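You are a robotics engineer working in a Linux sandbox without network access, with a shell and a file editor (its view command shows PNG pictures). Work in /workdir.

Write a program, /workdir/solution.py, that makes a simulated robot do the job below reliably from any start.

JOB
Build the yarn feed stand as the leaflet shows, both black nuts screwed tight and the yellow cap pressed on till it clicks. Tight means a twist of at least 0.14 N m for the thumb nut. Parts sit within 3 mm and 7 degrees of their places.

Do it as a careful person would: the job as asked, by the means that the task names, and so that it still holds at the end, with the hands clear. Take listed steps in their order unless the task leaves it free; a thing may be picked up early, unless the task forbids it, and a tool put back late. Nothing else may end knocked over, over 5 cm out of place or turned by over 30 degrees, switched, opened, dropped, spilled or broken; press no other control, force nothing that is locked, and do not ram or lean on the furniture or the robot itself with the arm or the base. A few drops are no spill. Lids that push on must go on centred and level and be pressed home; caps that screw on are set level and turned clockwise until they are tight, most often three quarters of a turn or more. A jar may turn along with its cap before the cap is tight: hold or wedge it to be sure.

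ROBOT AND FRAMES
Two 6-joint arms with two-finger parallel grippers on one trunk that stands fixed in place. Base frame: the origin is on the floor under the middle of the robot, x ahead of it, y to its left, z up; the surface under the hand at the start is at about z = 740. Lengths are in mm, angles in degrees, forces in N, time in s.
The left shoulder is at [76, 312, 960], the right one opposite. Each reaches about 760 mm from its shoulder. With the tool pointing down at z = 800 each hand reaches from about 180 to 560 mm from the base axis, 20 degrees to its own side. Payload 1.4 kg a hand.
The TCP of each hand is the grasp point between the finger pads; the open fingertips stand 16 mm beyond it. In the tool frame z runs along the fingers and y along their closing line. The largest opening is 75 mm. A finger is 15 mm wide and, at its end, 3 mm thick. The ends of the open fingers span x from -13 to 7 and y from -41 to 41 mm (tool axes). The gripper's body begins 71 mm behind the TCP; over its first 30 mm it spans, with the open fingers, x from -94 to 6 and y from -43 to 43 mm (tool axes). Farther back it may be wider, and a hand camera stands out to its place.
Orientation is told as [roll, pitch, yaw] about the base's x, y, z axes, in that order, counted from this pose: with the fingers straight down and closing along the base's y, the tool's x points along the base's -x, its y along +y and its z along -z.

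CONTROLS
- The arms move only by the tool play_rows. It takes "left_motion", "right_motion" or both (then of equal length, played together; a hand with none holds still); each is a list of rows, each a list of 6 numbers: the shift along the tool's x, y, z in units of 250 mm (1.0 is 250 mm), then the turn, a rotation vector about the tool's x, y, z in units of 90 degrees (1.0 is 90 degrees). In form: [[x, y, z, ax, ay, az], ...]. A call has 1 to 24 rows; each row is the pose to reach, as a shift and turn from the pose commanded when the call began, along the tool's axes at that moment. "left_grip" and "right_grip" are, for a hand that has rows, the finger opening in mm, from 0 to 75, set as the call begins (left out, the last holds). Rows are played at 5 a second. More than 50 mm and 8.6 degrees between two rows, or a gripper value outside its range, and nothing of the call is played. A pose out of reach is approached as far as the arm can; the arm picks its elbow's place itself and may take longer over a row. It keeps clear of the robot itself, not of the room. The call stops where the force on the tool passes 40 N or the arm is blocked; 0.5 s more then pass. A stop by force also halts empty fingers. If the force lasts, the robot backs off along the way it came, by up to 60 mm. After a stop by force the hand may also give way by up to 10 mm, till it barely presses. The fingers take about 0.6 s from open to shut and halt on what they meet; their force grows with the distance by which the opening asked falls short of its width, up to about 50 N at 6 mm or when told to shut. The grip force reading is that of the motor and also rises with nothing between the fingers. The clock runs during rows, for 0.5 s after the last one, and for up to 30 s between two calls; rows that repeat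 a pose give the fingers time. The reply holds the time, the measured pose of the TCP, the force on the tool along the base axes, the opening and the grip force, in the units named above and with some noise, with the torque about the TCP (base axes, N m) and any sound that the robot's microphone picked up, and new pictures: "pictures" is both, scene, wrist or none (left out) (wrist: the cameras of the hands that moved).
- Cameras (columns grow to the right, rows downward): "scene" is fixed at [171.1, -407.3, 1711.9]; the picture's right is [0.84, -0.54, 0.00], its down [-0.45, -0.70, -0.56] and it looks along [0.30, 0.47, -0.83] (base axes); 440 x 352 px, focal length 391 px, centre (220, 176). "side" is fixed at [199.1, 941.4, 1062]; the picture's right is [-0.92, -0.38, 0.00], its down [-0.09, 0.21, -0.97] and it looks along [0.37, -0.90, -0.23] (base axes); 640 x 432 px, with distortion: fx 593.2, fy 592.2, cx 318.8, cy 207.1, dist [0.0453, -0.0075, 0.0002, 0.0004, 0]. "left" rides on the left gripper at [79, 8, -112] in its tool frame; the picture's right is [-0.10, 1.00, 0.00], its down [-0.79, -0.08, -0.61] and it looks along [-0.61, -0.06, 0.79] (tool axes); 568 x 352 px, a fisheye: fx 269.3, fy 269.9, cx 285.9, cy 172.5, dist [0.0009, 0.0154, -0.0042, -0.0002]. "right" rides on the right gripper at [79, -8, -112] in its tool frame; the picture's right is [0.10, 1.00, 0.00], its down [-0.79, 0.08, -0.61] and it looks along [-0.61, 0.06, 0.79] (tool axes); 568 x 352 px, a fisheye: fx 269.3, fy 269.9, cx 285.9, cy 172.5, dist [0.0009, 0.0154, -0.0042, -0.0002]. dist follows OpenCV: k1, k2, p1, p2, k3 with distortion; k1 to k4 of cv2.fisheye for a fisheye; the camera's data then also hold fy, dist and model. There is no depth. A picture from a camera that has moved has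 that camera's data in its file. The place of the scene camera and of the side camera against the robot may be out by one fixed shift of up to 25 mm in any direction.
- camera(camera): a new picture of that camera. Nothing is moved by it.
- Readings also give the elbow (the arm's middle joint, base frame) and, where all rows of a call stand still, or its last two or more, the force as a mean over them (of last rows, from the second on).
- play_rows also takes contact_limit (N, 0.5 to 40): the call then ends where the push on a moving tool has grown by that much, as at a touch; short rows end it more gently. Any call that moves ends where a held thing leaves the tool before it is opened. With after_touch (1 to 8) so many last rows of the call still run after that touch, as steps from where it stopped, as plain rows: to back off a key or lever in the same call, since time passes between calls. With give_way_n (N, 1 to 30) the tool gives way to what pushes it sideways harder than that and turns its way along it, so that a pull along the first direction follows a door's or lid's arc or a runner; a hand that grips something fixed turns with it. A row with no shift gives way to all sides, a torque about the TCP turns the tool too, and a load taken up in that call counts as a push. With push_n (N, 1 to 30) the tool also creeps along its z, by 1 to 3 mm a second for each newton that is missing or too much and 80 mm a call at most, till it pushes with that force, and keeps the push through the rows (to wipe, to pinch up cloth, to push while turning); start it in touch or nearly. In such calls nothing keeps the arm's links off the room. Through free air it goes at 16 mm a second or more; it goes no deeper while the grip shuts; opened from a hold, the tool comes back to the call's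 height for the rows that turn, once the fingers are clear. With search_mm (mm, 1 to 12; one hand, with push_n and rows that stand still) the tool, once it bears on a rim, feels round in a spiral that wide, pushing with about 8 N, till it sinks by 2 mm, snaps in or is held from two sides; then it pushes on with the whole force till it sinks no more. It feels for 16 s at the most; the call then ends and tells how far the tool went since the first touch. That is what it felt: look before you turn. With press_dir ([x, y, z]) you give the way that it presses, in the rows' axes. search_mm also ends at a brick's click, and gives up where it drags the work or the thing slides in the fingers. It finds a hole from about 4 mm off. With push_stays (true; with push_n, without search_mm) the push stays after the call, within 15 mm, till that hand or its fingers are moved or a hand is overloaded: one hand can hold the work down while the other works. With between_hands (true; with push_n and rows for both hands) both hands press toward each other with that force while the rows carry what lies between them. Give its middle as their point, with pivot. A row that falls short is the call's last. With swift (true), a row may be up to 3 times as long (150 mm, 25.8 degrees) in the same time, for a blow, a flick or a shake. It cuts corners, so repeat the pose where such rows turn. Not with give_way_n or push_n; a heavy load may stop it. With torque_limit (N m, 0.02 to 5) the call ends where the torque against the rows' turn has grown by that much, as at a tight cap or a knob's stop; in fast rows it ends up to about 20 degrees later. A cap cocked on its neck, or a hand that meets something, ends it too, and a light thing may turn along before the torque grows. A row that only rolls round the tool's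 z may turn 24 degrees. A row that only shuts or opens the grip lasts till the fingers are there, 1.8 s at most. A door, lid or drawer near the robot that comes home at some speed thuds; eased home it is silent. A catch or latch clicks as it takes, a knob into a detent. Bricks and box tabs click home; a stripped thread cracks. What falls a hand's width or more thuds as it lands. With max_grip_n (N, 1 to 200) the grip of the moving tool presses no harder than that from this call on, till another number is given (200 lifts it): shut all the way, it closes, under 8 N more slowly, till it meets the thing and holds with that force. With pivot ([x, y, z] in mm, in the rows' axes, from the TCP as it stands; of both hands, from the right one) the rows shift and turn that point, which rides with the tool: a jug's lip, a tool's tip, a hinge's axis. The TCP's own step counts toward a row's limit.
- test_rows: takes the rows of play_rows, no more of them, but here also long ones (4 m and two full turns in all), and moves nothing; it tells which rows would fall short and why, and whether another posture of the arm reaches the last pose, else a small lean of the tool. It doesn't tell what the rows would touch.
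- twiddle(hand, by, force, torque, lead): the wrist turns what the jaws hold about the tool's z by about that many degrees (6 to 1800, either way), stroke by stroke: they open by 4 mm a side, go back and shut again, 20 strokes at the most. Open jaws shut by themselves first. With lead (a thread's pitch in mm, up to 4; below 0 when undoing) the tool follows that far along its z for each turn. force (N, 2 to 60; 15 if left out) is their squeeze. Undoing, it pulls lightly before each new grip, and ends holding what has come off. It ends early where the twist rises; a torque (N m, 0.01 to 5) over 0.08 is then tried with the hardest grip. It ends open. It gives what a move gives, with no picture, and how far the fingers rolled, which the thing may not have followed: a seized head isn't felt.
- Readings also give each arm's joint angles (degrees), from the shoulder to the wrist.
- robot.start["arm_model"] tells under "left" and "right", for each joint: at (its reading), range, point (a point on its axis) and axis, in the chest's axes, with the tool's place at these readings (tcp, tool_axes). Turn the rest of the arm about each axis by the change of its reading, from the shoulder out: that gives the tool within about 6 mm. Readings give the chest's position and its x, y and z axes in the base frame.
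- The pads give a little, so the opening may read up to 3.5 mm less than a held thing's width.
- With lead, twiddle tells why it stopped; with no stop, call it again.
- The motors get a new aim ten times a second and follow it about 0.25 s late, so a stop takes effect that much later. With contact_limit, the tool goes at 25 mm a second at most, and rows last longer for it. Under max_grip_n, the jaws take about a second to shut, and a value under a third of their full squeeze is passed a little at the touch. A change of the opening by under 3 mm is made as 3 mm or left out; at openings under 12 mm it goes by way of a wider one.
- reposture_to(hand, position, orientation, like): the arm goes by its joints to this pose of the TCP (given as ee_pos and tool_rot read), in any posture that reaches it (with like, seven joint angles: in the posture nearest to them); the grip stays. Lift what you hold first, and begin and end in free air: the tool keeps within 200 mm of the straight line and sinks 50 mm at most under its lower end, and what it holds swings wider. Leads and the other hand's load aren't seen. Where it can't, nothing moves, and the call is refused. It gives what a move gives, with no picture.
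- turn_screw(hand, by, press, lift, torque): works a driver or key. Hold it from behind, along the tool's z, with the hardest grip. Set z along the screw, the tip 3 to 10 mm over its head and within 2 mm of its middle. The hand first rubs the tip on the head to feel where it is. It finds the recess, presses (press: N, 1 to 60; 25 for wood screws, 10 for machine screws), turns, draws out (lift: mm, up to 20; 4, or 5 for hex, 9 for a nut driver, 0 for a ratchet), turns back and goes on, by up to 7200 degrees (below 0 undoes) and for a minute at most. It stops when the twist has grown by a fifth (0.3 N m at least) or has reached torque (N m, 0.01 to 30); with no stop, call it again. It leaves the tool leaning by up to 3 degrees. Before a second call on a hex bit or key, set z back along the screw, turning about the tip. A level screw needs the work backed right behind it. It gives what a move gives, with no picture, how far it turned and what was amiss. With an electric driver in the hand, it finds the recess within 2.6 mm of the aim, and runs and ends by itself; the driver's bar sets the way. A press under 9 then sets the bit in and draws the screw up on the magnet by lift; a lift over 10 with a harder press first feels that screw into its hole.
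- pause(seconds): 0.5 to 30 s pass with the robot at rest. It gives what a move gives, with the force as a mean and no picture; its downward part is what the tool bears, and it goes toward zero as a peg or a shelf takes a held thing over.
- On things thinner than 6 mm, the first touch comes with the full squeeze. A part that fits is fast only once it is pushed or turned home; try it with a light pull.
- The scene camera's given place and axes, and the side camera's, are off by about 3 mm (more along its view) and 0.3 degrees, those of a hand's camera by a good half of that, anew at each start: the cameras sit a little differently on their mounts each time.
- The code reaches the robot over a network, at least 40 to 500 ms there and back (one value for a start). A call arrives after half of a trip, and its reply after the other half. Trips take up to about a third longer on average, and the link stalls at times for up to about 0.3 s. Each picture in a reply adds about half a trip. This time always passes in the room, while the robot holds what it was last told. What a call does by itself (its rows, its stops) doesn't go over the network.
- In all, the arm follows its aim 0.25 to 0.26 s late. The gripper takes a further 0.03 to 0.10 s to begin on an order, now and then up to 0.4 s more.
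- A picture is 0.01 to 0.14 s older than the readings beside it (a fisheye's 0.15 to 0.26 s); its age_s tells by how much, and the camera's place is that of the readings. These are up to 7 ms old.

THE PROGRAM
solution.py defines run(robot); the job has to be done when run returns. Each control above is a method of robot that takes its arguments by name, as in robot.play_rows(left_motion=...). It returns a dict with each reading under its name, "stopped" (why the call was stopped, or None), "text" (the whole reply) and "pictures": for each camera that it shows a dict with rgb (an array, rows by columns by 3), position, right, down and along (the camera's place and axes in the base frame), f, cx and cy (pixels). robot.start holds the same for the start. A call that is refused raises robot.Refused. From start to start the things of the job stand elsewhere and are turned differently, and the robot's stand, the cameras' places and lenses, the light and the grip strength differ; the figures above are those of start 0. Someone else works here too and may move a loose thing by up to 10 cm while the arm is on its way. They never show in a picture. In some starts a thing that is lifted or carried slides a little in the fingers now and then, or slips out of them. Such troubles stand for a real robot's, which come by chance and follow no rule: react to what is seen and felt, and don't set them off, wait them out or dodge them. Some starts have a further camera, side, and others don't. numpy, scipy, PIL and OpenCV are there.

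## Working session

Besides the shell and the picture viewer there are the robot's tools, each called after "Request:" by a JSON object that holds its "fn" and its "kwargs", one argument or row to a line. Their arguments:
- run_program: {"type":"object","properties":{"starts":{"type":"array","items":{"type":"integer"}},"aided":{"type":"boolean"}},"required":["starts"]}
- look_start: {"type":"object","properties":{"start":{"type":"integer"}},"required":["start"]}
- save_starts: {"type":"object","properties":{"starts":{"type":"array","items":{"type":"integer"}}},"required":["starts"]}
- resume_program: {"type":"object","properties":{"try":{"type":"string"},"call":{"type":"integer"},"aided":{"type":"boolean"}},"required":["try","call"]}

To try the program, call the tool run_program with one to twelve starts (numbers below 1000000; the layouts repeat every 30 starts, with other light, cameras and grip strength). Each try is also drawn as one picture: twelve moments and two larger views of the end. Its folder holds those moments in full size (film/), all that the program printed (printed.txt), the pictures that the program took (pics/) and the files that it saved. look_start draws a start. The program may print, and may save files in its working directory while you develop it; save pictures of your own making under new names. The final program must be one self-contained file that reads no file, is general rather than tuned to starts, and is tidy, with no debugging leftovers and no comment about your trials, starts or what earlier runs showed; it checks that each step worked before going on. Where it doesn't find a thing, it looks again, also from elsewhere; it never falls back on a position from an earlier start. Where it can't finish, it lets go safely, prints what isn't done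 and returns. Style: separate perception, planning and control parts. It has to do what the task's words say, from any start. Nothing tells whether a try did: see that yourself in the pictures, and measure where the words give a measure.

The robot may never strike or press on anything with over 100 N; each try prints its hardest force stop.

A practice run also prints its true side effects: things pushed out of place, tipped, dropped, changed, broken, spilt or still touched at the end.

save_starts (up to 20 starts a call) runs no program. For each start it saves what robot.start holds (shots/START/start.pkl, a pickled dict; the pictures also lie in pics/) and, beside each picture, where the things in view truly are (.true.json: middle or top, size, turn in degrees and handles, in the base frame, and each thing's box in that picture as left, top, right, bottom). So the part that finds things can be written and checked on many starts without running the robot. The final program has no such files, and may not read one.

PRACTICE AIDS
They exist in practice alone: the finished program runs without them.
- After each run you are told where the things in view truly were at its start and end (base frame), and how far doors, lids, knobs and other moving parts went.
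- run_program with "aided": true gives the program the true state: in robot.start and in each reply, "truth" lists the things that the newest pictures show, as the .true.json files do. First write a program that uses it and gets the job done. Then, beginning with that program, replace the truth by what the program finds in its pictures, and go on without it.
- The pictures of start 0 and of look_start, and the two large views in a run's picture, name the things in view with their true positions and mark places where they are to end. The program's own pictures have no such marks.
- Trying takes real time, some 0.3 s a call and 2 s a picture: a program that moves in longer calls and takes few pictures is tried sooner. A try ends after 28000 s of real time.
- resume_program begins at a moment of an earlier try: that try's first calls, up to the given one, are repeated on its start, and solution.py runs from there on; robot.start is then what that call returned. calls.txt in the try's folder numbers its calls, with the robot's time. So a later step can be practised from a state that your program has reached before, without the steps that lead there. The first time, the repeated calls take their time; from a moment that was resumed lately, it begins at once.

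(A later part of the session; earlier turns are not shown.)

```bash
cd /workdir && cat src/c_perception.py
```

```text
# ======================================================================================
# Perception
# ======================================================================================

def read_tool(reply, side):
    turn = Rotation.from_euler("xyz", reply[side + "_tool_rot"], degrees=True).as_matrix()
    return pose(turn @ TOOL_DOWN, reply[side + "_ee_pos"])


class View:
    """One fisheye picture of a hand camera, with the maps that shapes are matched against."""

    TABLE_COLOUR = np.array([0.72, 1.0, 0.84], np.float32)

    def __init__(self, picture, hand):
        self.hand = hand
        self.focal = np.array([picture["f"], picture["fy"]])
        self.centre = np.array([picture["cx"], picture["cy"]])
        self.distortion = np.r_[np.asarray(picture["dist"])[::-1], 1.0]
        raw = picture["rgb"].astype(np.float32) + 1
        smooth = cv2.GaussianBlur(raw, (0, 0), 0.8)
        red, blue = smooth[..., 0] / smooth[..., 1], smooth[..., 2] / smooth[..., 1]
        table = (red > 0.55) & (red < 0.85) & (blue > 0.68) & (blue < 0.98) & (blue > red) & (smooth[..., 1] > 45)
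        if table.mean() > 0.05:
            hand.table_colour = np.median(smooth[table], axis=0)
        gain = self.TABLE_COLOUR / hand.table_colour
        self.rgb, self.hsv = raw * gain, cv2.cvtColor(smooth * gain, cv2.COLOR_RGB2HSV)
        self.last = np.array(raw.shape[1::-1]) - 1
        self.maps = {}

    def project(self, points):
        off_axis = np.hypot(points[..., 0], points[..., 1]) + 1e-9
        angle = np.minimum(np.arctan2(off_axis, points[..., 2]), 1.5)
        bent = angle * np.polyval(self.distortion, angle ** 2)
        return points[..., :2] * (bent / off_axis)[..., None] * self.focal + self.centre

    def rays(self, pixels):
        flat = (pixels - self.centre) / self.focal
        angle = bent = np.linalg.norm(flat, axis=-1, keepdims=True) + 1e-9
        for _ in range(5):
            angle = bent / np.polyval(self.distortion, angle ** 2)
        return np.concatenate([flat / bent * np.sin(angle), np.cos(angle)], -1)

    def shows(self, pixels):
        in_frame = ((pixels > 3) & (pixels < self.last - 3)).all(-1)
        return in_frame & (np.linalg.norm((pixels - self.centre) / self.focal, axis=-1) < 1.06)

    def index(self, pixels):
        whole = np.clip(pixels + 0.5, 0, self.last).astype(int)
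        return whole[..., 1], whole[..., 0]

    def colour(self, name):
        """How well each pixel has the named colour, 0 to 1."""
        if name not in self.maps:
            hue, saturation, value = cv2.split(self.hsv)
            channels = ((hue + 60) % 360 - 60, saturation, value)
            fits = [np.clip(np.minimum(channel - low, high - channel) / soft + 0.5, 0, 1)
                    for channel, (low, high), soft in zip(channels, COLOURS[name], (5, 0.08, 0.2))]
            self.maps[name] = fits[0] * fits[1] * fits[2]
        return self.maps[name]

    def edge_maps(self, blur):
        """Strength of edges across each of eight directions, 0 to 1."""
        if blur not in self.maps:
            red, green, blue = cv2.split(cv2.GaussianBlur(np.log(self.rgb + 0.12), (0, 0), blur))
            features = np.dstack([red - green, blue - green, 0.45 * green]) * blur
            dx, dy = cv2.Sobel(features, cv2.CV_32F, 1, 0), cv2.Sobel(features, cv2.CV_32F, 0, 1)
            xx, xy, yy = (dx * dx).sum(2), (dx * dy).sum(2), (dy * dy).sum(2)
            angles = np.arange(8, dtype=np.float32)[:, None, None] * np.float32(np.pi / 8)
            power = xx * np.cos(angles) ** 2 + xy * np.sin(2 * angles) + yy * np.sin(angles) ** 2
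            self.maps[blur] = np.sqrt(np.clip(power, 0, 1))
        return self.maps[blur]

    def find_edges(self, pixels, normals, reach):
        """Offset along each normal to the likeliest edge near the pixel, and that edge's contrast."""
        steps = np.arange(-np.ceil(2 * reach) - 1, np.ceil(2 * reach) + 1.1, 0.5)
        along, profile = normals[:, ::-1] * [1, -1], 0
        for side in (-1, 0, 1):
            grid = ((pixels + side * along)[:, None] + steps[:, None] * normals[:, None]).astype(np.float32)
            profile = profile + cv2.remap(self.rgb, grid[..., 0], grid[..., 1], cv2.INTER_CUBIC) / 3
        slope = np.linalg.norm(profile[:, 2:] - profile[:, :-2], axis=2)
        before, here, after, steps = slope[:, :-2], slope[:, 1:-1], slope[:, 2:], steps[2:-2]
        merit = ((here >= before) & (here > after)) * np.sqrt(here) * np.exp(-0.5 * (steps / reach) ** 2)
        best = (np.arange(len(pixels)), merit.argmax(1))
        curve = np.minimum(before[best] - 2 * here[best] + after[best], -1e-9)
        offset = steps[best[1]] + np.clip(0.25 * (before[best] - after[best]) / curve, -0.5, 0.5)
        return offset, np.where(merit[best] > 0, here[best], 0)


class Belief:
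    """A Kalman filter over all that is estimated; its users each own a block of the state."""

    def __init__(self):
        self.mean, self.cov = np.zeros(0), np.zeros((0, 0))

    def add(self, cov, mean=0.0):
        block = slice(len(self.mean), len(self.mean) + len(cov))
        self.mean, self.cov = np.pad(self.mean, (0, len(cov))), np.pad(self.cov, (0, len(cov)))
        self.mean[block], self.cov[block, block] = mean, cov
        return block

    def fade(self, block, keep, cov):
        """Keeps a share of what is known of the block and adds new uncertainty."""
        self.mean[block] *= keep
        self.cov[block] *= keep
        self.cov[:, block] *= keep
        self.cov[block, block] += cov

    def redefine(self, block, slope):
        """Restarts the block at zero as a linear function of the state so far."""
        rows = slope @ self.cov
        self.cov[block], self.cov[:, block] = rows, rows.T
        self.cov[block, block], self.mean[block] = rows @ slope.T, 0

    def fuse(self, predict, information):
        """`predict` gives a measurement's slope in the state and what it leaves unexplained."""
        prior = self.mean.copy()
        for _ in range(3):
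            slope, rest = predict()
            cross = self.cov @ slope.T
            gain = cross @ np.linalg.solve(np.eye(len(rest)) + information @ slope @ cross, information)
            self.mean = prior + gain @ (rest + slope @ (self.mean - prior))
        self.cov -= gain @ cross.T
        self.cov = (self.cov + self.cov.T) / 2


class Hand:
    """Where a hand and its camera truly are, from the readings and the arm's learnt errors."""

    WOBBLE = spread(0.7, 0.16 * DEG)

    def __init__(self, belief, start, side):
        self.belief, self.side, self.chain = belief, side, Chain(start, side)
        seats = np.zeros((36, 36))
        for i, axis in enumerate(self.chain.axes):
            seat = spread(2.5 if i == 0 else 0.7, 0.08 * DEG)
            seat[3:, 3:] += np.outer(axis, axis) * (1.8 * DEG) ** 2
            seats[6 * i:6 * i + 6, 6 * i:6 * i + 6] = seat
        self.seats = belief.add(seats)
        self.sag = belief.add(np.diag(np.radians([0, 1, 1, 3, 4, 1]) ** 2), np.radians([0, 0, 0, 5, 3, 0]))
        self.play = belief.add(np.diag([0.15, 0.05, 0.05, 0.05, 0.1, 0.1]) ** 2, [0.55, 0.06, 0.04, 0.02, 0.19, 0.1])
        self.wobble = belief.add(self.WOBBLE)
        self.mount = belief.add(spread(1.8, 0.25 * DEG))
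        picture = start["pictures"][side]
        camera = pose(np.c_[picture["right"], picture["down"], picture["along"]], picture["position"])
        self.camera_in_tool = twist(untwist(invert(read_tool(start, side)) @ camera))
        self.table_colour = View.TABLE_COLOUR * 110
        self.joints, self.slack, self.opening = self.chain.rest, np.zeros(6), start[side + "_gripper_width"]

    def moved(self, joints, aim, opening):
        """Takes in new readings; what the error model leaves over changes as the arm moves."""
        slack = np.clip(joints - aim, -0.45 * DEG, 0.45 * DEG)
        way = np.linalg.norm(joints - self.joints) + np.linalg.norm(slack - self.slack)
        keep = np.exp(-way / (25 * DEG)) * (1 - 0.12 * min(1, way / DEG))
        self.belief.fade(self.wobble, keep, (1 - keep ** 2) * self.WOBBLE)
        self.joints, self.slack, self.opening = joints, slack, opening

    def strained(self):
        """A load has come or gone, which bends the arm by an unknown amount."""
        self.belief.fade(self.wobble, 1, 6 * self.WOBBLE)

    def levers(self, joints):
        """The lever (m) of the gripper's weight about each joint."""
        return -self.chain.jacobian(joints, (-40, 0, -110))[..., 2, :] / 1000

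    def links(self, joints, slack):
        mean = self.belief.mean
        bent = joints + mean[self.sag] * self.levers(joints) + mean[self.play] * slack
        return self.chain.links(bent, mean[self.seats].reshape(6, 6))

    def tool_at(self, joints, slack=0.0):
        return self.links(joints, slack)[..., 5, :, :] @ self.chain.tool @ twist(self.belief.mean[self.wobble])

    @property
    def pose(self):
        return self.tool_at(self.joints, self.slack)

    @property
    def mounting(self):
        return self.camera_in_tool @ twist(self.belief.mean[self.mount])

    @property
    def camera(self):
        return self.pose @ self.mounting

    def slope(self):
        """The hand's small motion, as a twist in the base frame, for each number of the state."""
        result = np.zeros((6, len(self.belief.mean)))
        links = self.links(self.joints, self.slack)
        points, axes = self.chain.skeleton(links)
        turns = [np.eye(3)] + list(links[:5, :3, :3])
        result[:, self.seats] = np.hstack([adjoint(pose(turn, point)) for turn, point in zip(turns, points)])
        screws = np.c_[np.cross(points, axes), axes].T
        result[:, self.sag], result[:, self.play] = screws * self.levers(self.joints), screws * self.slack
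        result[:, self.wobble] = adjoint(self.pose)
        return result

    def camera_slope(self):
        result = self.slope()
        result[:, self.mount] = adjoint(self.camera)
        return result

    def touches(self, point, height):
        """Takes in that a point of the tool rests on a surface of this height."""
        def predict():
            place = apply(self.pose, point)
            return np.r_[UP, np.cross(place, UP)][None] @ self.slope(), np.array([height - place[2]])

        self.belief.fuse(predict, np.eye(1) / 0.6 ** 2)

    def solids(self):
        """The gripper and the forearm as (frame, solid)."""
        tool = self.pose
        points, axes = self.chain.skeleton(self.links(self.joints, self.slack))
        along = (points[3] - points[2]) / np.linalg.norm(points[3] - points[2])
        forearm = pose(np.c_[np.cross(axes[2], along), axes[2], along], points[2])
        jaws = [tool @ shift(y=side * self.opening / 2) for side in (-1, -1, 1, 1)]
        return list(zip(jaws, FINGERS)) + [(tool, PALM), (forearm, LIMB)]


class Thing:
    """A part or fixture, placed relative to what carries it: a thing, a hand or (None) the table."""

    def __init__(self, belief, kind):
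        self.belief, self.kind, self.shape = belief, kind, SHAPES[kind]
        self.block = belief.add(np.zeros((6, 6)))
        self.parent, self.local = None, np.eye(4)
        self.known, self.fitted, self.last_seen = False, False, None

    @property
    def seat(self):
        return self.local if self.parent is None else self.parent.pose @ self.local

    @property
    def pose(self):
        return self.seat @ twist(self.belief.mean[self.block])

    def held_by(self):
        return self.parent if isinstance(self.parent, Hand) else None

    def slope(self):
        result = np.zeros((6, len(self.belief.mean))) if self.parent is None else self.parent.slope()
        result[:, self.block] += adjoint(pose(self.seat[:3, :3], self.pose[:3, 3]))
        return result

    def put(self, parent, local, cov):
        """Starts the estimate anew at a pose in the parent's frame."""
        self.parent, self.local, self.known = parent, local, True
        self.belief.fade(self.block, 0, cov)

    def lose(self):
        self.last_seen = self.pose[:3, 3]
        self.parent, self.known, self.fitted = None, False, False

    def loose(self):
        return self.known and not (self.fitted or self.held_by() or self.kind in FIXTURES)

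    def pass_to(self, parent):
        """From now on the thing moves with another parent."""
        frame = self.pose
        self.belief.redefine(self.block, adjoint(invert(frame)) @ (self.slope() - parent.slope()))
        self.parent, self.local = parent, invert(parent.pose) @ frame

    def loosen(self, cov, axes=None):
        """Adds uncertainty, given in the thing's own axes or about another frame."""
        carry = np.eye(6) if axes is None else adjoint(invert(self.pose) @ axes)
        self.belief.fade(self.block, 1, carry @ cov @ carry.T)

    def centred_in(self, hand):
        """Takes in that the fingers have shut evenly on the thing."""
        def predict():
            frame = self.pose @ shift(z=(invert(self.pose) @ hand.pose)[2, 3].clip(0, self.shape.height))
            local = invert(hand.pose) @ frame
            slope = adjoint(pose(local[:3, :3], [0, 0, 0])) @ adjoint(invert(frame)) @ (self.slope() - hand.slope())
            return slope[1:2], -local[1:2, 3]

        self.belief.fuse(predict, np.eye(1) / 0.6 ** 2)


class Match:
    """The fit of one shape to one view; `frame` is the shape's pose in the camera's frame."""

    def __init__(self, view, shape, frame, cov, others):
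        self.view, self.shape, self.frame, self.others = view, shape, frame, others
        self.prior, self.cov = frame, cov
        self.information, self.edge_share, self.colour_share, self.contrast = np.zeros((6, 6)), 0.0, 0.0, 0.0
        self.render()

    def first_hits(self, points):
        """For the rays to points of the shape: their lengths, where they end, and on which solid."""
        points = apply(self.frame, points)
        lengths = np.linalg.norm(points, axis=1)
        rays = points / lengths[:, None]
        own = [(invert(self.frame), solid) for solid in self.shape.solids]
        depths = np.array([solid.hit(back[:3, 3], rays @ back[:3, :3].T) for back, solid in own + self.others])
        depths = np.vstack([np.full(len(rays), 1e6), depths])
        return lengths, depths.min(0), depths.argmin(0) - 1

    def render(self):
        """Picks the samples of edges and of colour that the view should show."""
        shape, view = self.shape, self.view
        edges = shape.edges(invert(self.frame)[:3, 3])
        points = np.vstack([edges[:, :3], shape.inside, shape.around])
        role = np.repeat([0, 1, 2], [len(edges), len(shape.inside), len(shape.around)])
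        lengths, depths, hits = self.first_hits(points)
        shown = view.shows(view.project(apply(self.frame, points)))
        alike = np.array([solid.colour == shape.colour for solid in shape.solids]
                         + [solid.colour == shape.colour for _, solid in self.others] + [False])[hits]
        own = (hits >= 0) & (hits < len(shape.solids))
        self.edges = edges[(shown & (depths > lengths - 0.4))[role == 0]]
        self.inside = points[shown & (role == 1) & own & alike]
        self.around = points[shown & (role == 2) & ~own & ~alike & (depths > lengths)]
        self.exposure = (shown & own)[role == 1].mean()
        self.length = self.outline()[2].sum()

    def outline(self):
        """The edge samples' pixels, normals and lengths in the picture."""
        pixels = self.view.project(apply(self.frame, self.edges[:, :3]))
        along = (self.view.project(apply(self.frame, self.edges[:, :3] + 0.01 * self.edges[:, 3:])) - pixels) * 100
        lengths = np.linalg.norm(along, axis=1) + 1e-9
        return pixels, along[:, ::-1] * [1, -1] / lengths[:, None], np.minimum(lengths, 4)

    def flow(self, points):
        """The points' pixels, and how these move with each number of a twist of the shape."""
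        nudges = np.vstack([np.zeros(6), np.eye(6) * 1e-4])
        pixels = self.view.project(apply(self.frame @ twist(nudges), points))
        return pixels[0], (pixels[1:] - pixels[0]) * 1e4

    def blur(self, cov):
        """By how many pixels the edges are uncertain."""
        flow = self.flow(self.edges[:, :3])[1]
        return np.sqrt(np.einsum("ink,ij,jnk->n", flow, cov, flow).mean())

    def visible(self):
        return self.length > 25 and len(self.edges) >= 12

    def search(self):
        """Narrows down the pose by drawing from its uncertainty and keeping the best draws."""
        cov = self.cov
        for _ in range(7):
            if not self.visible() or (blur := self.blur(cov)) < 1.0:
                return
            values, vectors = np.linalg.eigh(cov)
            draws = RANDOM.normal(size=(1500 if blur > 4 else 500, 6)) * np.sqrt(np.abs(values)) @ vectors.T * 1.3
            draws[0] = 0
            best = draws[np.argsort(-self.merit(draws, 3.0 if blur > 6 else 1.5 if blur > 2 else 1.0))[:12]]
            self.frame = self.frame @ twist(best[:2].mean(0))
            cov = 0.7 * np.cov(best.T) + 0.1 * cov
            self.render()

    def merit(self, draws, blur):
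        def pixels(points):
            centre, flow = self.flow(points)
            return self.view.index(centre + np.tensordot(draws, flow, 1))

        some = slice(None, None, len(self.edges) // 250 + 1)
        _, normals, lengths = (part[some] for part in self.outline())
        direction = np.round(np.arctan2(normals[:, 1], normals[:, 0]) * 8 / np.pi).astype(int) % 8
        merit = self.view.edge_maps(blur)[(direction, *pixels(self.edges[some, :3]))] @ lengths / lengths.sum()
        for points, weight in ((self.inside, 0.4), (self.around, -0.3)):
            if self.shape.colour and len(points) > 8:
                merit += weight * self.view.colour(self.shape.colour)[pixels(points[:70])].mean(1)
        return merit

    def refine(self):
        """Fits the edges to a fraction of a pixel and rates the result."""
        for reach in (2.0, 1.5, 1.0, 1.0):
            if not self.visible():
                return
            pixels, normals, lengths = self.outline()
            offsets, contrast = self.view.find_edges(pixels, normals, reach)
            slope = np.einsum("ink,nk->ni", self.flow(self.edges[:, :3])[1], normals)
            clear = np.clip((contrast - 0.025) / 0.1, 0, 1)
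            weights = lengths / 4 * clear / (1 + (offsets / (0.45 * reach)) ** 2) / 0.4 ** 2
            information, pull = slope.T @ (slope * weights[:, None]), slope.T @ (weights * offsets)
            to_prior = untwist(invert(self.frame) @ self.prior)
            step = np.linalg.solve(np.eye(6) + self.cov @ information, self.cov @ pull + to_prior)
            self.measured = self.frame @ twist(step), np.linalg.solve(
                information + np.diag(np.repeat([1e-3, 1.0], 3)), pull - information @ step)
            self.frame = self.frame @ twist(step)
        self.information = np.linalg.solve(np.eye(6) + information @ self.model_error(), information)
        self.edge_share = lengths @ ((np.abs(offsets - slope @ step) < 0.8) & (contrast > 0.045)) / lengths.sum()
        self.colour_share, around = (self.coloured(points) for points in (self.inside, self.around))
        self.contrast = self.colour_share - around

    def coloured(self, points):
        if not self.shape.colour or len(points) < 4:
            return 0.5
        return self.view.colour(self.shape.colour)[self.view.index(self.view.project(apply(self.frame, points)))].mean()

    def model_error(self):
        """What slightly wrong sizes and edges make of the pose, however many samples there are."""
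        middle = self.edges[:, :3].mean(0)
        sight = middle - invert(self.frame)[:3, 3]
        slip = 0.07 + 0.1 * np.linalg.norm(sight) / self.view.focal[0]
        share = 1.3 * slip / np.sqrt(((self.edges[:, :3] - middle) ** 2).sum(1).mean())
        cov = spread(slip, share)
        cov[:3, :3] += np.outer(sight, sight) * share ** 2
        carry = adjoint(shift(*middle))
        return carry @ cov @ carry.T

    def confirmed(self):
        return self.visible() and self.edge_share > 0.45 and self.edge_share + self.colour_share / 2 > 0.7

    def absent(self):
        return self.length > 55 and self.exposure > 0.7 and self.edge_share < 0.4 and self.colour_share < 0.15

    def convincing(self):
        needed = 0.78 if self.shape.size < 45 else 0.66
        return (self.length > 55 and self.exposure > 0.55 and self.edge_share > needed and self.contrast > 0.4
                and self.on_table())

    def on_table(self):
        """Whether the bare ground round the foot has the table's colour; this rules out printed likenesses."""
        foot = self.shape.around * [1.2, 1.2, 0]
        pixels = self.view.project(apply(self.frame, foot))
        bare = self.view.shows(pixels) & (self.first_hits(foot)[2] < 0)
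        return bare.mean() < 0.25 or self.view.colour("table")[self.view.index(pixels[bare])].mean() > 0.35


class World:
    """All things and both hands, kept up to date from the hand cameras' pictures."""

    def __init__(self, start):
        self.belief = Belief()
        self.hands = {side: Hand(self.belief, start, side) for side in ("left", "right")}
        self.things = [Thing(self.belief, kind) for kind, count in KIT.items() for _ in range(count)]
        self.things.append(Thing(self.belief, "mast"))

    def all(self, kind):
        return [thing for thing in self.things if thing.kind == kind]

    def one(self, kind):
        return self.all(kind)[0]

    def standing(self):
        return [thing for thing in self.things if thing.known and not thing.held_by()]

    def held(self, hand):
        return next((thing for thing in self.things if thing.held_by() is hand), None)

    def solids(self, without=()):
        """The known things' solids as (frame, solid)."""
        frames = [(thing.pose, thing) for thing in self.things if thing.known and thing not in without]
        return [(frame, solid) for frame, thing in frames for solid in thing.shape.solids]

    def relation(self, thing, hand):
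        """The thing's pose in the hand's camera, and that pose's slope in the state."""
        frame = thing.pose
        return invert(hand.camera) @ frame, adjoint(invert(frame)) @ (thing.slope() - hand.camera_slope())

    def match(self, thing, view):
        frame, slope = self.relation(thing, view.hand)
        solids = self.solids([thing]) + [pair for hand in self.hands.values() for pair in hand.solids()]
        camera = view.hand.camera
        others = [(invert(place) @ camera, solid) for place, solid in solids]
        sight = apply(frame, thing.shape.centre)
        sight_line = sight / np.linalg.norm(sight)
        others = [(back, solid) for back, solid in others
                  if np.linalg.norm(np.cross(solid.centre - back[:3, 3], back[:3, :3] @ sight_line))
                  < solid.radius + 1.3 * thing.shape.size + 30]
        match = Match(view, thing.shape, frame, slope @ self.belief.cov @ slope.T, others)
        match.search()
        match.refine()
        return match

    def accept(self, thing, match):
        fitted, rest = match.measured

        def predict():
            frame, slope = self.relation(thing, match.view.hand)
            return slope, untwist(invert(frame) @ fitted) + rest

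        self.belief.fuse(predict, match.information)

    def track(self, view):
        """Updates the known things. Gives True for those seen, False for those that should have been."""
        result = {}
        for thing in self.things:
            if thing.known and self.in_sight(thing, view):
                match = self.match(thing, view)
                if match.confirmed():
                    self.accept(thing, match)
                    result[thing] = True
                elif match.visible() and match.exposure > 0.5:
                    result[thing] = False
                    if thing.loose() and match.absent():
                        thing.lose()
        return result

    @staticmethod
    def in_sight(thing, view):
        points = apply(invert(view.hand.camera) @ thing.pose, thing.shape.inside)
        return view.shows(view.project(points)).mean() > 0.1 and np.linalg.norm(points, axis=1).min() < 650

    def support(self, places):
        """Height of the surface at these places: the table, a strip or the base plate."""
        heights = np.full(len(places), TABLE_Z)
        for thing in self.all("strip") + self.all("base"):
            if thing.known:
                slab = thing.shape.solids[0]
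                over = (np.abs(apply(invert(thing.pose), places)[:, :2]) < slab.corners.max(0)[:2]).all(1)
                heights[over] = TABLE_Z + slab.corners[:, 2].max()
        return heights

    def candidates(self, shape, view, loose):
        """Upright poses at which the view has the shape's colour inside its outline and not round it."""
        colour, camera = view.colour(shape.colour), view.hand.camera
        pixels = np.argwhere(colour > 0.6)[:, ::-1]
        rays = view.rays(pixels) @ camera[:3, :3].T
        rays = rays[(rays[:, 2] < -0.3) & view.shows(pixels)]
        if len(rays) < 15:
            return []
        rays = rays[RANDOM.integers(len(rays), size=5000)]
        yaws = RANDOM.uniform(0, shape.period, len(rays))
        points = (rotation(np.outer(yaws, UP)) @ RANDOM.choice(shape.inside, len(rays))[..., None])[..., 0]
        heights = TABLE_Z
        for _ in range(2):
            places = camera[:3, 3] + rays * ((heights + points[:, 2] - camera[2, 3]) / rays[:, 2])[:, None] - points
            heights = self.support(places) if loose else heights
        frames = upright(places, yaws)[(places[:, 0] > 150) & (places[:, 0] < 880) & (np.abs(places[:, 1]) < 600)]
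        inside, around = (colour[view.index(view.project(apply(invert(camera) @ frames, points[:50])))].mean(1)
                          for points in (shape.inside, shape.around))
        merit, found = inside - around, []
        while len(found) < 6 and len(merit) and merit.max() > 0.2:
            found.append(frames[merit.argmax()])
            near = np.linalg.norm(frames[:, :3, 3] - found[-1][:3, 3], axis=1) < max(12, 0.3 * shape.size)
            merit[near & (frames[:, :3, 0] @ found[-1][:3, 0] > (0.9 if shape.period > np.pi else -2))] = 0
        return found

    def free(self, thing, frame):
        """Whether the thing would stand clear of all known things there."""
        points = apply(frame, thing.shape.inside)
        return all((solid.distance(apply(invert(place), points)) < 0).mean() < 0.1
                   for place, solid in self.solids([thing]))

    def discover(self, thing, view):
        """Looks all over the view for a thing whose place is not known."""
        shape, rated = thing.shape, []
        loose = thing.kind not in FIXTURES
        sway = 2 + shape.size / 14
        cov = spread((sway, sway, 0.2), (0, 0, 6 * DEG * bool(shape.period)))
        for frame in self.candidates(shape, view, loose):
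            thing.put(None, frame, cov)
            match = self.match(thing, view)
            if match.convincing() and self.free(thing, view.hand.camera @ match.frame):
                rated.append((match.edge_share + match.contrast / 2, frame, match))
        thing.known = False
        if rated:
            _, frame, match = max(rated, key=lambda entry: entry[0])
            thing.put(None, frame, 4 * cov)
            self.accept(thing, match)
            if thing.kind == "block" and not self.one("mast").known:
                self.one("mast").put(thing, shift(z=MAST_IN_BLOCK), spread((0.3, 0.3, 0.2), (0.5 * DEG, 0.5 * DEG, DEG)))
        return thing.known

    def survey(self, view):
        """Tracks what is known and looks for the rest: first the base, then what the parts lie on."""
        seen = self.track(view)
        for kind in KIT:
            first = {"base": [], "strip": self.all("base")}.get(kind, self.all("base") + self.all("strip"))
            for thing in self.all(kind):
                if not thing.known and all(other.known for other in first):
                    if not self.discover(thing, view):
                        break
                    seen.setdefault(thing, True)
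        return seen
```

```bash
cd /workdir && cat src/d_planning.py src/e_control.py
```

```text
# ======================================================================================
# Planning
# ======================================================================================

class Trouble(Exception):
    """A step has not gone as planned."""


class BadGrip(Trouble):
    """A part has to be put down and taken anew."""


def tilted(tilt):
    """The tool's turn with its fingers pointing down and, by the tilt, outward along x."""
    return rotation(np.multiply.outer(tilt, [0, -1, 0])) @ TOOL_DOWN


def pad_grip(tilt, height, pad=(1, 0, 9)):
    """The tool's pose in a thing's frame with the given point of the pads on its axis at that height."""
    return pose(tilted(tilt), height * UP - tilted(tilt) @ pad)


def low_grip(tilt, lift=0.0):
    """The tool's pose in a flat thing's frame with the fingertips level with its underside."""
    grip = pad_grip(tilt, 0)
    return shift(z=lift - apply(grip, FINGERTIP)[2]) @ grip


def flat_grip(along, heading, upper):
    """The tool's pose in the bar's frame, lying level with one finger over the bar and one under it."""
    turn = rotation(heading * UP) @ rotation([upper * np.pi / 2, 0, 0]) @ tilted(np.pi / 2)
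    return pose(turn, [along, 0, SHAPES["guide bar"].height / 2] - turn @ [-1, 0, 4])


class Handling:
    """How a kind of part is held: its grips, its width, the squeeze, and whether the tips go down to the ground."""

    def __init__(self, grips, width, squeeze, grounded=False, opening=None):
        self.grips, self.width, self.squeeze, self.grounded = np.array(grips), width, squeeze, grounded
        self.opening = opening or min(75.0, width + (16 if width < 36 else 30))


def handling_of(thing):
    if thing.kind == "mast":
        return Handling([pad_grip(tilt * DEG, 128, (-6, 0, -4)) for tilt in range(30, 81, 5)], 18, 40)
    if thing.kind.endswith("cone"):
        return Handling([pad_grip(tilt * DEG, 66, (-3, 0, 0)) for tilt in range(20, 81, 5)], 42, 22)
    if thing.kind == "guide bar":
        grips = [upright([along, 0, 0], askew * DEG) @ low_grip(tilt * DEG) for along, askew, tilt
                 in product((-40, -18, 18, 40), (0, -12, 12, -24, 24, -36, 36), range(-20, 46, 8))]
        return Handling(grips, 23.8, 45, True, 54)
    lift = 3.0 if thing.kind == "cap" else 0.0
    return Handling([low_grip(tilt * DEG, lift) for tilt in range(0, 51, 5)], 2 * thing.shape.radius, 25, not lift)


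BAR_BY_FACES = Handling([flat_grip(along, side * (90 + heading) * DEG, upper) for along, side, heading, upper
                         in product((-36, 36), (-1, 1), range(-40, 41, 20), (-1, 1))], 12.3, 45, opening=40)


def askew(grip, shape):
    """By how much the fingers turn a thing with flat sides as they shut on it."""
    return wrap(np.arctan2(-grip[..., 0, 1], grip[..., 1, 1]), shape.period) if shape.period else 0.0


class Place:
    """Where a part goes: on an upright axis of its carrier, entering at one height and resting at another."""

    def __init__(self, name, carrier, at, mouth, rest, tip=None):
        self.name, self.carrier, self.at = name, carrier, at
        self.mouth, self.rest, self.tip = mouth, rest, tip or mouth

    def frame(self, height):
        return self.carrier.pose @ shift(*self.at, height)

    def offset(self, thing):
        """The thing's foot, seen from where it is to rest."""
        return (invert(self.frame(self.rest)) @ thing.pose)[:3, 3]

    def depth(self, thing):
        """How far the thing's foot is past the mouth."""
        return self.mouth - self.rest - self.offset(thing)[2]


class Planner:
    """Finds joint angles and routes for one arm."""

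    def __init__(self, world, side):
        self.world, self.hand, self.chain = world, world.hands[side], world.hands[side].chain
        self.other = next(hand for hand in world.hands.values() if hand is not self.hand)
        self.outward = 1 if side == "left" else -1

    def bearing(self, place):
        """The direction from the arm's foot to a place."""
        offset = np.asarray(place)[..., :2] - self.chain.points[0, :2]
        return np.arctan2(offset[..., 1], offset[..., 0])

    def solve(self, tools, near=None, slack=0.0):
        """Joint readings at which the tool truly is at these poses, and which of them are well in reach."""
        if near is None:
            near = np.zeros(tools.shape[:-2] + (6,)) + np.radians([0, 50, 65, 35, 90, 0])
            near[..., 0] = self.bearing(tools[..., :3, 3]) * self.chain.axes[0, 2]
        joints, miss = self.chain.solve(tools, near, lambda q: self.hand.tool_at(q, slack))
        room = np.minimum(joints - self.chain.limits[0], self.chain.limits[1] - joints).min(-1)
        return joints, (miss < 0.5) & (room > 4 * DEG) & (joints[..., 2] > 22 * DEG)

    def balls(self, hand, joints, opening):
        """Centres and radii of the balls that fill an arm and what it holds."""
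        links = hand.links(joints, 0.0)
        local = GRIPPER_BALLS[:, :4] + np.outer(GRIPPER_BALLS[:, 4], [0, opening / 2, 0, 0])
        if thing := self.world.held(hand):
            corners = np.vstack([solid.corners for solid in thing.shape.solids] + [thing.shape.inside[:40]])
            local = np.vstack([local, np.c_[apply(invert(hand.pose) @ thing.pose, corners), 0 * corners[:, 0]]])
        points = hand.chain.skeleton(links)[0]
        forearm = points[..., 2:3, :] + np.linspace(0, 1, 6)[:, None] * (points[..., 3:4, :] - points[..., 2:3, :])
        centres = np.concatenate([apply(hand.tool_at(joints), local[:, :3]), forearm], -2)
        return centres, np.r_[local[:, 3], [42] * 6]

    def clearance(self, joints, opening=None, working=False):
        """For each posture, the gap to the nearest thing, the table and (less a margin) the other arm.

        At work the other arm will make way, and the fingertips and the held thing may touch what they work on.
        """
        centres, radii = self.balls(self.hand, joints, self.hand.opening if opening is None else opening)
        tips, load = working & (radii < 3.6), working & (radii == 0)
        gaps = centres[..., 2] - TABLE_Z + 100 * tips
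        for thing in self.world.standing():
            frame, ground = thing.pose, thing.kind in FIXTURES or (thing.fitted and thing.shape.height < 20)
            near = np.linalg.norm(centres - apply(frame, thing.shape.centre), axis=-1) < thing.shape.size + radii + 60
            near &= ~(tips if ground else load)
            if near.any():
                points = apply(invert(frame), centres[near])
                gaps[near] = np.min([gaps[near]] + [solid.distance(points) for solid in thing.shape.solids], axis=0)
        gaps = (gaps - radii).min(-1)
        if not working:
            theirs, their_radii = self.balls(self.other, self.other.joints, self.other.opening)
            apart = cdist(centres.reshape(-1, 3), theirs) - their_radii
            gaps = np.minimum(gaps, (apart.min(1).reshape(centres.shape[:-1]) - radii).min(-1) - 15)
        return gaps

    def cost(self, tools, opening):
        """For each tool pose a cost that is low where the arm has room and is at ease."""
        joints, reached = self.solve(tools)
        cost = np.full(reached.shape, np.inf)
        if reached.any():
            q = joints[reached]
            gaps = self.clearance(q, opening, working=True)
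            cost[reached] = (np.where(gaps < 0.5, np.inf, 3 * np.maximum(0, 1 - gaps / 10) ** 2)
                             + (q[:, 5] / (80 * DEG)) ** 2 + ((q[:, 4] - 90 * DEG) / (40 * DEG)) ** 2
                             + np.maximum(0, (55 * DEG - q[:, 2]) / (20 * DEG)) ** 2)
        return cost

    def turned(self, shape, frame):
        """The frame at each yaw at which the shape looks the same; round shapes get yaws that suit the arm."""
        if shape.period:
            return frame @ upright([0, 0, 0], np.arange(0, 2 * np.pi - 0.1, shape.period))
        return frame @ upright([0, 0, 0], self.bearing(frame[:3, 3]) - yaw_of(frame) + np.arange(-50, 51, 10) * DEG)

    def holding_cost(self, frames, grips, rise, opening):
        """For each grip and frame, the cost of holding a thing there and so much higher."""
        tools = np.array([[shift(z=height) @ frames @ grip for height in (0, rise)] for grip in grips])
        return self.cost(tools, opening).max(1)

    def placing_cost(self, frames, grips, place, opening):
        return self.holding_cost(frames, grips, place.tip - place.rest + 5, opening)

    def grasp(self, thing, handling, place=None):
        """The best grip for taking the thing and for putting it in its place, and that grip's cost."""
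        here, grips = self.turned(thing.shape, thing.pose), handling.grips
        taking = self.holding_cost(here, grips, 30, handling.opening)
        cost = (taking.min(1) + (np.arccos(-grips[:, 2, 2]) / (70 * DEG)) ** 2
                + (askew(grips, thing.shape) / (20 * DEG)) ** 2 + (apply(grips, FINGERTIP)[:, 0] / 70) ** 2)
        if place:
            there = self.turned(thing.shape, place.frame(place.rest))
            cost += self.placing_cost(there, grips, place, handling.opening).min(1)
        best = cost.argmin()
        return invert(thing.pose) @ here[taking[best].argmin()] @ grips[best], cost[best]

    def facing(self, thing, handling, place):
        """The held thing's best yaw at its place, as a turn from the carrier's axes."""
        grip, rest = invert(thing.pose) @ self.hand.pose, place.frame(place.rest)
        there = self.turned(thing.shape, rest)
        if not thing.shape.period:
            there = there @ upright([0, 0, 0], np.pi / 2 - np.arctan2(grip[1, 1], grip[0, 1]))
        costs = self.placing_cost(there, [grip], place, handling.opening)[0]
        if not np.isfinite(costs.min()):
            raise BadGrip(f"the {thing.kind} cannot be brought to its place with this grip")
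        return invert(rest) @ there[costs.argmin()]

    def stroke(self, axis, grips, opening):
        """The grip that can turn a thing farthest about the z of a frame, and the yaws at the stroke's ends."""
        best = (-1, None, 0.0, 0.0)
        for grip in grips:
            middle = self.bearing(axis[:3, 3]) - yaw_of(axis) + np.pi / 2 - np.arctan2(grip[1, 1], grip[0, 1])
            yaws = middle + np.arange(-100, 101, 10) * DEG
            easy = self.holding_cost(axis @ upright([0, 0, 0], yaws), [grip], 8, opening)[0] < 3.0
            bounds = np.flatnonzero(np.diff(np.r_[False, easy, False])).reshape(-1, 2)
            for first, after in bounds:
                best = max(best, (after - first, grip, yaws[after - 1], yaws[first]), key=lambda entry: entry[0])
        if best[0] < 4:
            raise BadGrip("there is no room to turn the nut")
        return best[1:]

    def meeting(self, giver, thing, handling, place):
        """Where the other arm should hold the thing for this one to take it over, and this one's grip."""
        held, grips = invert(thing.pose) @ giver.hand.pose, handling.grips
        grips = grips[grips[:, 0, 3] * apply(held, FINGERTIP)[0] < 0]
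        there = self.turned(thing.shape, place.frame(place.rest))
        placing = self.placing_cost(there, grips, place, handling.opening).min(1)
        spots = product((300, 360, 420), (-60, 20, 100, 180), TABLE_Z + np.array([110, 160, 210]), range(0, 360, 20))
        frames = np.array([upright(spot[:3], spot[3] * DEG) for spot in spots])
        giving = giver.cost(frames @ held, giver.hand.opening)
        giving[np.isfinite(giving)] += 5 * np.maximum(0, 1 - self.room_round(thing, frames[np.isfinite(giving)]) / 60)
        frames, giving = frames[giving < 4], giving[giving < 4]
        grips, placing = grips[np.argsort(placing)[:10]], np.sort(placing)[:10]
        tools = np.array([[frames @ grip @ shift(z=-back) for back in (0, 45)] for grip in grips])
        cost = self.cost(tools, 75).max(1) + giving + 2 * placing[:, None]
        for i, k in zip(*np.unravel_index(np.argsort(cost, axis=None)[:200], cost.shape)):
            if np.isfinite(cost[i, k]):
                mine, my_radii = self.balls(self.hand, self.solve(tools[i, :, k])[0], 64)
                theirs, their_radii = self.balls(giver.hand, giver.solve(frames[k] @ held)[0], 44)
                apart = cdist(mine.reshape(-1, 3), theirs) - np.tile(my_radii, 2)[:, None] - their_radii
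                if apart[:, their_radii > 0].min() > 12:
                    return frames[k], grips[i]
        raise BadGrip(f"the hands cannot pass on the {thing.kind} with this grip")

    def room_round(self, thing, frames):
        """The gap between a thing at each of these poses and all others."""
        points = apply(frames, thing.shape.inside)
        return np.min([solid.distance(apply(invert(frame), points)).min(-1)
                       for frame, solid in self.world.solids([thing])], axis=0)

    def route(self, goal, opening=None):
        """Corners of a path through joint space that keeps clear, lifting the arm no more than needed."""
        start, home, fallback = self.hand.joints, self.home(), (-np.inf, None)
        lifts = [np.radians([0, -lift, 0, 0, 0, 0]) for lift in (0, 4, 8, 13, 20, 28)]
        options = [[start + lift, goal + lift] for lift in lifts]
        options += [[start + lift, home, goal + lift] for lift in lifts[1:]]
        options += [[start + lift, np.r_[start[0], home[1:]], np.r_[goal[0], home[1:]], goal + lift] for lift in lifts[1:]]
        for corners in options:
            path = self.steps([start, *corners, goal], 12, 4 * DEG)
            gaps = self.clearance(np.vstack([start, path]), opening)
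            way = np.r_[0, np.linalg.norm(np.diff(self.chain.forward(np.vstack([start, path]))[:, :3, 3], axis=0), axis=1)].cumsum()
            wanted = np.minimum(28, np.minimum(gaps[0] - 1 + 0.2 * way, gaps[-1] - 1 + 0.2 * (way[-1] - way)))
            spare = (gaps - wanted).min()
            if spare >= 0:
                return [*corners, goal]
            fallback = max(fallback, (spare, [*corners, goal]), key=lambda entry: entry[0])
        if fallback[0] < -18:
            raise Trouble(f"no clear route for the {self.hand.side} arm")
        return fallback[1]

    def steps(self, corners, length, angle):
        """Joint angles along the corners, so dense that the tool moves and turns no more than given."""
        path = []
        for start, end in zip(corners, corners[1:]):
            tools = self.chain.forward(np.linspace(start, end, 7))
            moves = untwist(invert(tools[:-1]) @ tools[1:])
            count = 6 * max(np.linalg.norm(moves[:, :3], axis=1).max() / length,
                            np.linalg.norm(moves[:, 3:], axis=1).max() / angle)
            path += list(np.linspace(start, end, int(np.ceil(count)) + 1)[1:])
        return np.array(path or [corners[-1]])

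    def home(self):
        """A folded posture, high and to the arm's own side."""
        return np.radians([0, 5, 100, 70, 90, 0])

    def viewpoint(self, target, across=None, distance=200.0, height=50.0):
        """A posture whose camera has a free, near view of the target, if asked across another line of sight."""
        joints = np.radians(RANDOM.uniform([-35, -5, 40, -30, 55, -35], [35, 75, 135, 80, 125, 35], (12000, 6)))
        joints[:, 0] += self.bearing(target) * self.chain.axes[0, 2]
        tools = self.hand.tool_at(joints)
        cameras = tools @ self.hand.mounting
        sight, local = target - cameras[:, :3, 3], apply(invert(cameras), target)
        length = np.linalg.norm(sight, axis=1)
        sideways, downward = np.arctan2(local[:, 0], local[:, 2]), np.arctan2(local[:, 1], local[:, 2])
        dip = np.arcsin(-sight[:, 2] / length)
        cost = np.abs(length - distance) / 100 + ((dip - (30 if across is not None else 50) * DEG) / (20 * DEG)) ** 2
        if across is not None:
            cost += 2 * (sight[:, :2] @ across[:2] / np.linalg.norm(sight[:, :2], axis=1) / np.linalg.norm(across[:2])) ** 2
        clear = (np.abs(sideways) < 40 * DEG) & (downward > -26 * DEG) & (downward < np.abs(sideways) * 0.7 - 17 * DEG)
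        order = np.argsort(np.where(clear & (tools[:, 2, 3] > TABLE_Z + height), cost, np.inf))[:min(250, clear.sum())]
        cost = cost[order] + 5 * np.maximum(0, 1 - self.clearance(joints[order]) / 45)
        for frame, solid in self.world.solids([thing for thing in self.world.things if thing.held_by()]):
            back = invert(frame)
            rays = -sight[order] / length[order, None] @ back[:3, :3].T
            cost += 2 * (np.abs(solid.hit(apply(back, target), rays) - 130) < 105)
        return joints[order[cost.argmin()]]


# ======================================================================================
# Control
# ======================================================================================

class Arm:
    """Moves one arm by joint angles. Each joint trails its aim by its friction, which is allowed for."""

    ROW_UNITS = np.repeat([250.0, np.pi / 2], 3)
    LAG = np.radians([0.35, 1.3, 0.75, 0.8, 0.65, 0.55])
    STIFFNESS = np.array([80.0, 80.0, 80.0, 10.0, 10.0, 10.0])  # N m per radian
    SHOULDER = np.eye(6)[1]

    def __init__(self, rig, side):
        self.rig, self.side = rig, side
        self.hand, self.plan = rig.world.hands[side], Planner(rig.world, side)
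        self.chain = self.hand.chain
        self.command, self.aim = read_tool(rig.robot.start, side), self.chain.rest
        # Every fine move ends with the joints running in these senses, their aims so far ahead.
        self.senses = np.array([self.plan.outward, 1, -1, -1, self.plan.outward, 1])
        self.lead = self.senses * self.LAG
        self.force, self.torque = np.zeros(3), np.zeros(3)

    def read(self, reply, stopped=False):
        tool = read_tool(reply, self.side)
        joints = self.chain.solve(tool, np.radians(reply[self.side + "_joint angles"])[Chain.JOINTS])[0]
        if stopped:
            self.command, self.aim = tool, joints
        self.hand.moved(joints, self.aim, reply[self.side + "_gripper_width"])
        self.force = np.array(reply.get(self.side + "_mean force", reply[self.side + "_ft_force"]))
        self.torque = np.array(reply[self.side + "_wrist_torque"])

    def play(self, aims, opening=None, **options):
        """Plays one row for each of the joint aims."""
        if opening is not None:
            options[self.side + "_grip"] = float(np.clip(opening, 0, 75))
        for first in range(0, len(aims), 24):
            part = np.array(aims[first:first + 24])
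            tools = self.chain.forward(part)
            options[self.side + "_motion"] = (untwist(invert(self.command) @ tools) / self.ROW_UNITS).tolist()
            reply = self.rig.robot.play_rows(**options)
            self.command, self.aim = tools[-1], part[-1]
            self.rig.read(reply, self)
            if reply["stopped"]:
                break
        return reply

    def check(self, reply):
        if reply["stopped"]:
            raise Trouble(f"the {self.side} arm was stopped: {reply['stopped']}")

    def follow(self, corners, pace=35.0, rest=2, **options):
        """Runs the aim through the corners at so many mm a row."""
        path = list(self.plan.steps([self.aim, *corners], pace, min(pace / 5, 7) * DEG))
        self.check(self.play(path + path[-1:] * rest, **options))

    def leading(self, start, end):
        """The aim that takes the joints from the start to the end against their friction."""
        return end + self.LAG * np.clip((end - start) / (0.4 * DEG), -1, 1)

    def travel(self, goal, **options):
        corners = [self.hand.joints] + self.plan.route(goal)
        self.follow([self.leading(a, b) for a, b in zip(corners, corners[1:]) if np.abs(b - a).max() > 1e-6], **options)

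    def grip(self, opening, **options):
        self.play([self.aim] * 2, opening, **options)

    def run_in(self, goal, point=(0, 0, 0)):
        """A turn of every joint, each in its usual sense, that brings a point of the tool straight down."""
        slope = self.chain.jacobian(goal, point)[:3] * self.senses * DEG * np.array([[2.0], [2.0], [0.25]])
        usual = [0.7, 3.2, 1.0, 1.0, 1.3, 1.2]
        fit = lsq_linear(np.vstack([slope, np.eye(6)]), np.r_[0, 0, -6, usual], (0.6, 5))
        return fit.x * self.senses * DEG

    def settle(self, goal, point=(0, 0, 0), learn=True, **options):
        """Backs off upward and runs in to the goal, always alike, so that the joints trail alike."""
        back, end = goal - self.run_in(goal, point) - self.senses * self.LAG, goal + self.lead
        path = list(self.plan.steps([self.aim, back], 22, 4 * DEG)) + [back] * 2
        path += list(np.linspace(back, end, 7)[1:]) + [end] * 2 + [goal + self.lead / 3] * 2
        self.check(self.play(path, **options))
        if learn:
            self.lead += 0.4 * np.clip(goal - self.hand.joints, -DEG, DEG)

    def ease(self, **options):
        """Takes the strain off the arm where it stands."""
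        self.follow([self.hand.joints], pace=15, **options)

    def reach(self, tool):
        """The readings at which a fine move leaves the tool truly at this pose."""
        joints, reached = self.plan.solve(tool, slack=-np.clip(self.lead, -0.45 * DEG, 0.45 * DEG))
        if not reached:
            raise Trouble(f"a pose is out of the {self.side} arm's reach")
        return joints

    def trace(self, tools, rest=2, **options):
        """Plays one row for each of these poses of the tool."""
        joints = [self.hand.joints]
        for tool in tools:
            joints.append(self.plan.solve(tool, joints[-1], self.hand.slack)[0])
        aims = [self.leading(joints[max(0, i - 2)], joints[i]) for i in range(1, len(joints))]
        first = joints[0] + 0.7 * (aims[min(1, len(aims) - 1)] - joints[min(2, len(aims))])
        path = list(self.plan.steps([self.aim, first], 25, 7 * DEG)) + aims
        return self.play(path + path[-1:] * rest, **options)

    def glide(self, tool, pace=10.0, **options):
        """Takes the tool along a straight line to a nearby pose."""
        way = untwist(invert(self.hand.pose) @ tool)
        count = int(max(np.linalg.norm(way[:3]) / pace, np.linalg.norm(way[3:]) / (4 * DEG))) + 1
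        self.check(self.trace(self.hand.pose @ twist(np.outer(np.arange(1, count + 1) / count, way)), **options))

    def orbit(self, axis, grip, start, end, step=12 * DEG, **options):
        """Turns a grip about the z of a frame, from one yaw to another, slowing toward both ends."""
        times = np.linspace(0, 1, int(abs(end - start) / step) + 3)[1:]
        yaws = start + (end - start) * (times - 0.7 * np.sin(2 * np.pi * times) / (2 * np.pi))
        return self.trace(axis @ upright([0, 0, 0], yaws) @ grip, swift=True, **options)

    def rise(self, height, **options):
        self.glide(shift(z=height) @ self.hand.pose, **options)

    def swing(self, point):
        """How a point of the base frame that rides with the tool moves as the shoulder alone turns downward."""
        return self.chain.jacobian(self.hand.joints, apply(invert(self.hand.pose), point))[:3, 1]

    def dip(self, angle):
        """Turns the shoulder alone; the other joints' friction keeps them where they are."""
        self.follow([self.hand.joints + (angle + self.LAG) * self.SHOULDER], pace=3.0)

    def bearing_down(self, point, force):
        """The aim with which a point of the base frame, riding with the tool, presses with this force."""
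        slope = self.chain.jacobian(self.hand.joints, apply(invert(self.hand.pose), point))[:3] / 1000
        return self.hand.joints + self.LAG * self.SHOULDER + np.asarray(force) @ slope / self.STIFFNESS

    def rub(self, point, press, widest):
        """Bears down lightly at a point while a growing force to the side goes round, to feel for a way in."""
        turns = np.arange(21) * 2 * np.pi / 7 + RANDOM.uniform(0, 2 * np.pi)
        sizes = np.linspace(0.4, 1, len(turns)) * widest
        forces = np.c_[sizes * np.cos(turns), sizes * np.sin(turns), np.full(len(turns), -press)]
        aims = list(self.bearing_down(point, np.vstack([forces, [[0, 0, -press]] * 3])))
        self.check(self.play(list(self.plan.steps([self.aim, aims[0]], 30, 6 * DEG))[:-1] + aims, swift=True))


class Rig:
    """The robot with both arms and the picture of the world that its readings and cameras feed."""

    def __init__(self, robot):
        self.robot, self.world = robot, World(robot.start)
        self.arms = {side: Arm(self, side) for side in self.world.hands}
        self.clicks = 0

    def other(self, arm):
        return next(other for other in self.arms.values() if other is not arm)

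    def read(self, reply, mover=None):
        for arm in self.arms.values():
            arm.read(reply, stopped=arm is mover and bool(reply["stopped"]))
        self.reply = reply
        self.clicks += "click" in reply["text"]

    def views(self, *arms):
        """Pictures from these hands, taken once they are at rest."""
        reply = self.robot.play_rows(pictures="wrist", **{arm.side + "_motion": [[0.0] * 6] * 2 for arm in arms})
        self.read(reply)
        return [View(reply["pictures"][arm.side], arm.hand) for arm in arms]

    def look(self, *arms):
        """Updates the world. Gives True for things seen, False for those only missed."""
        seen = {}
        for view in self.views(*arms):
            for thing, found in self.world.survey(view).items():
                seen[thing] = found or seen.get(thing, False)
        return seen
```

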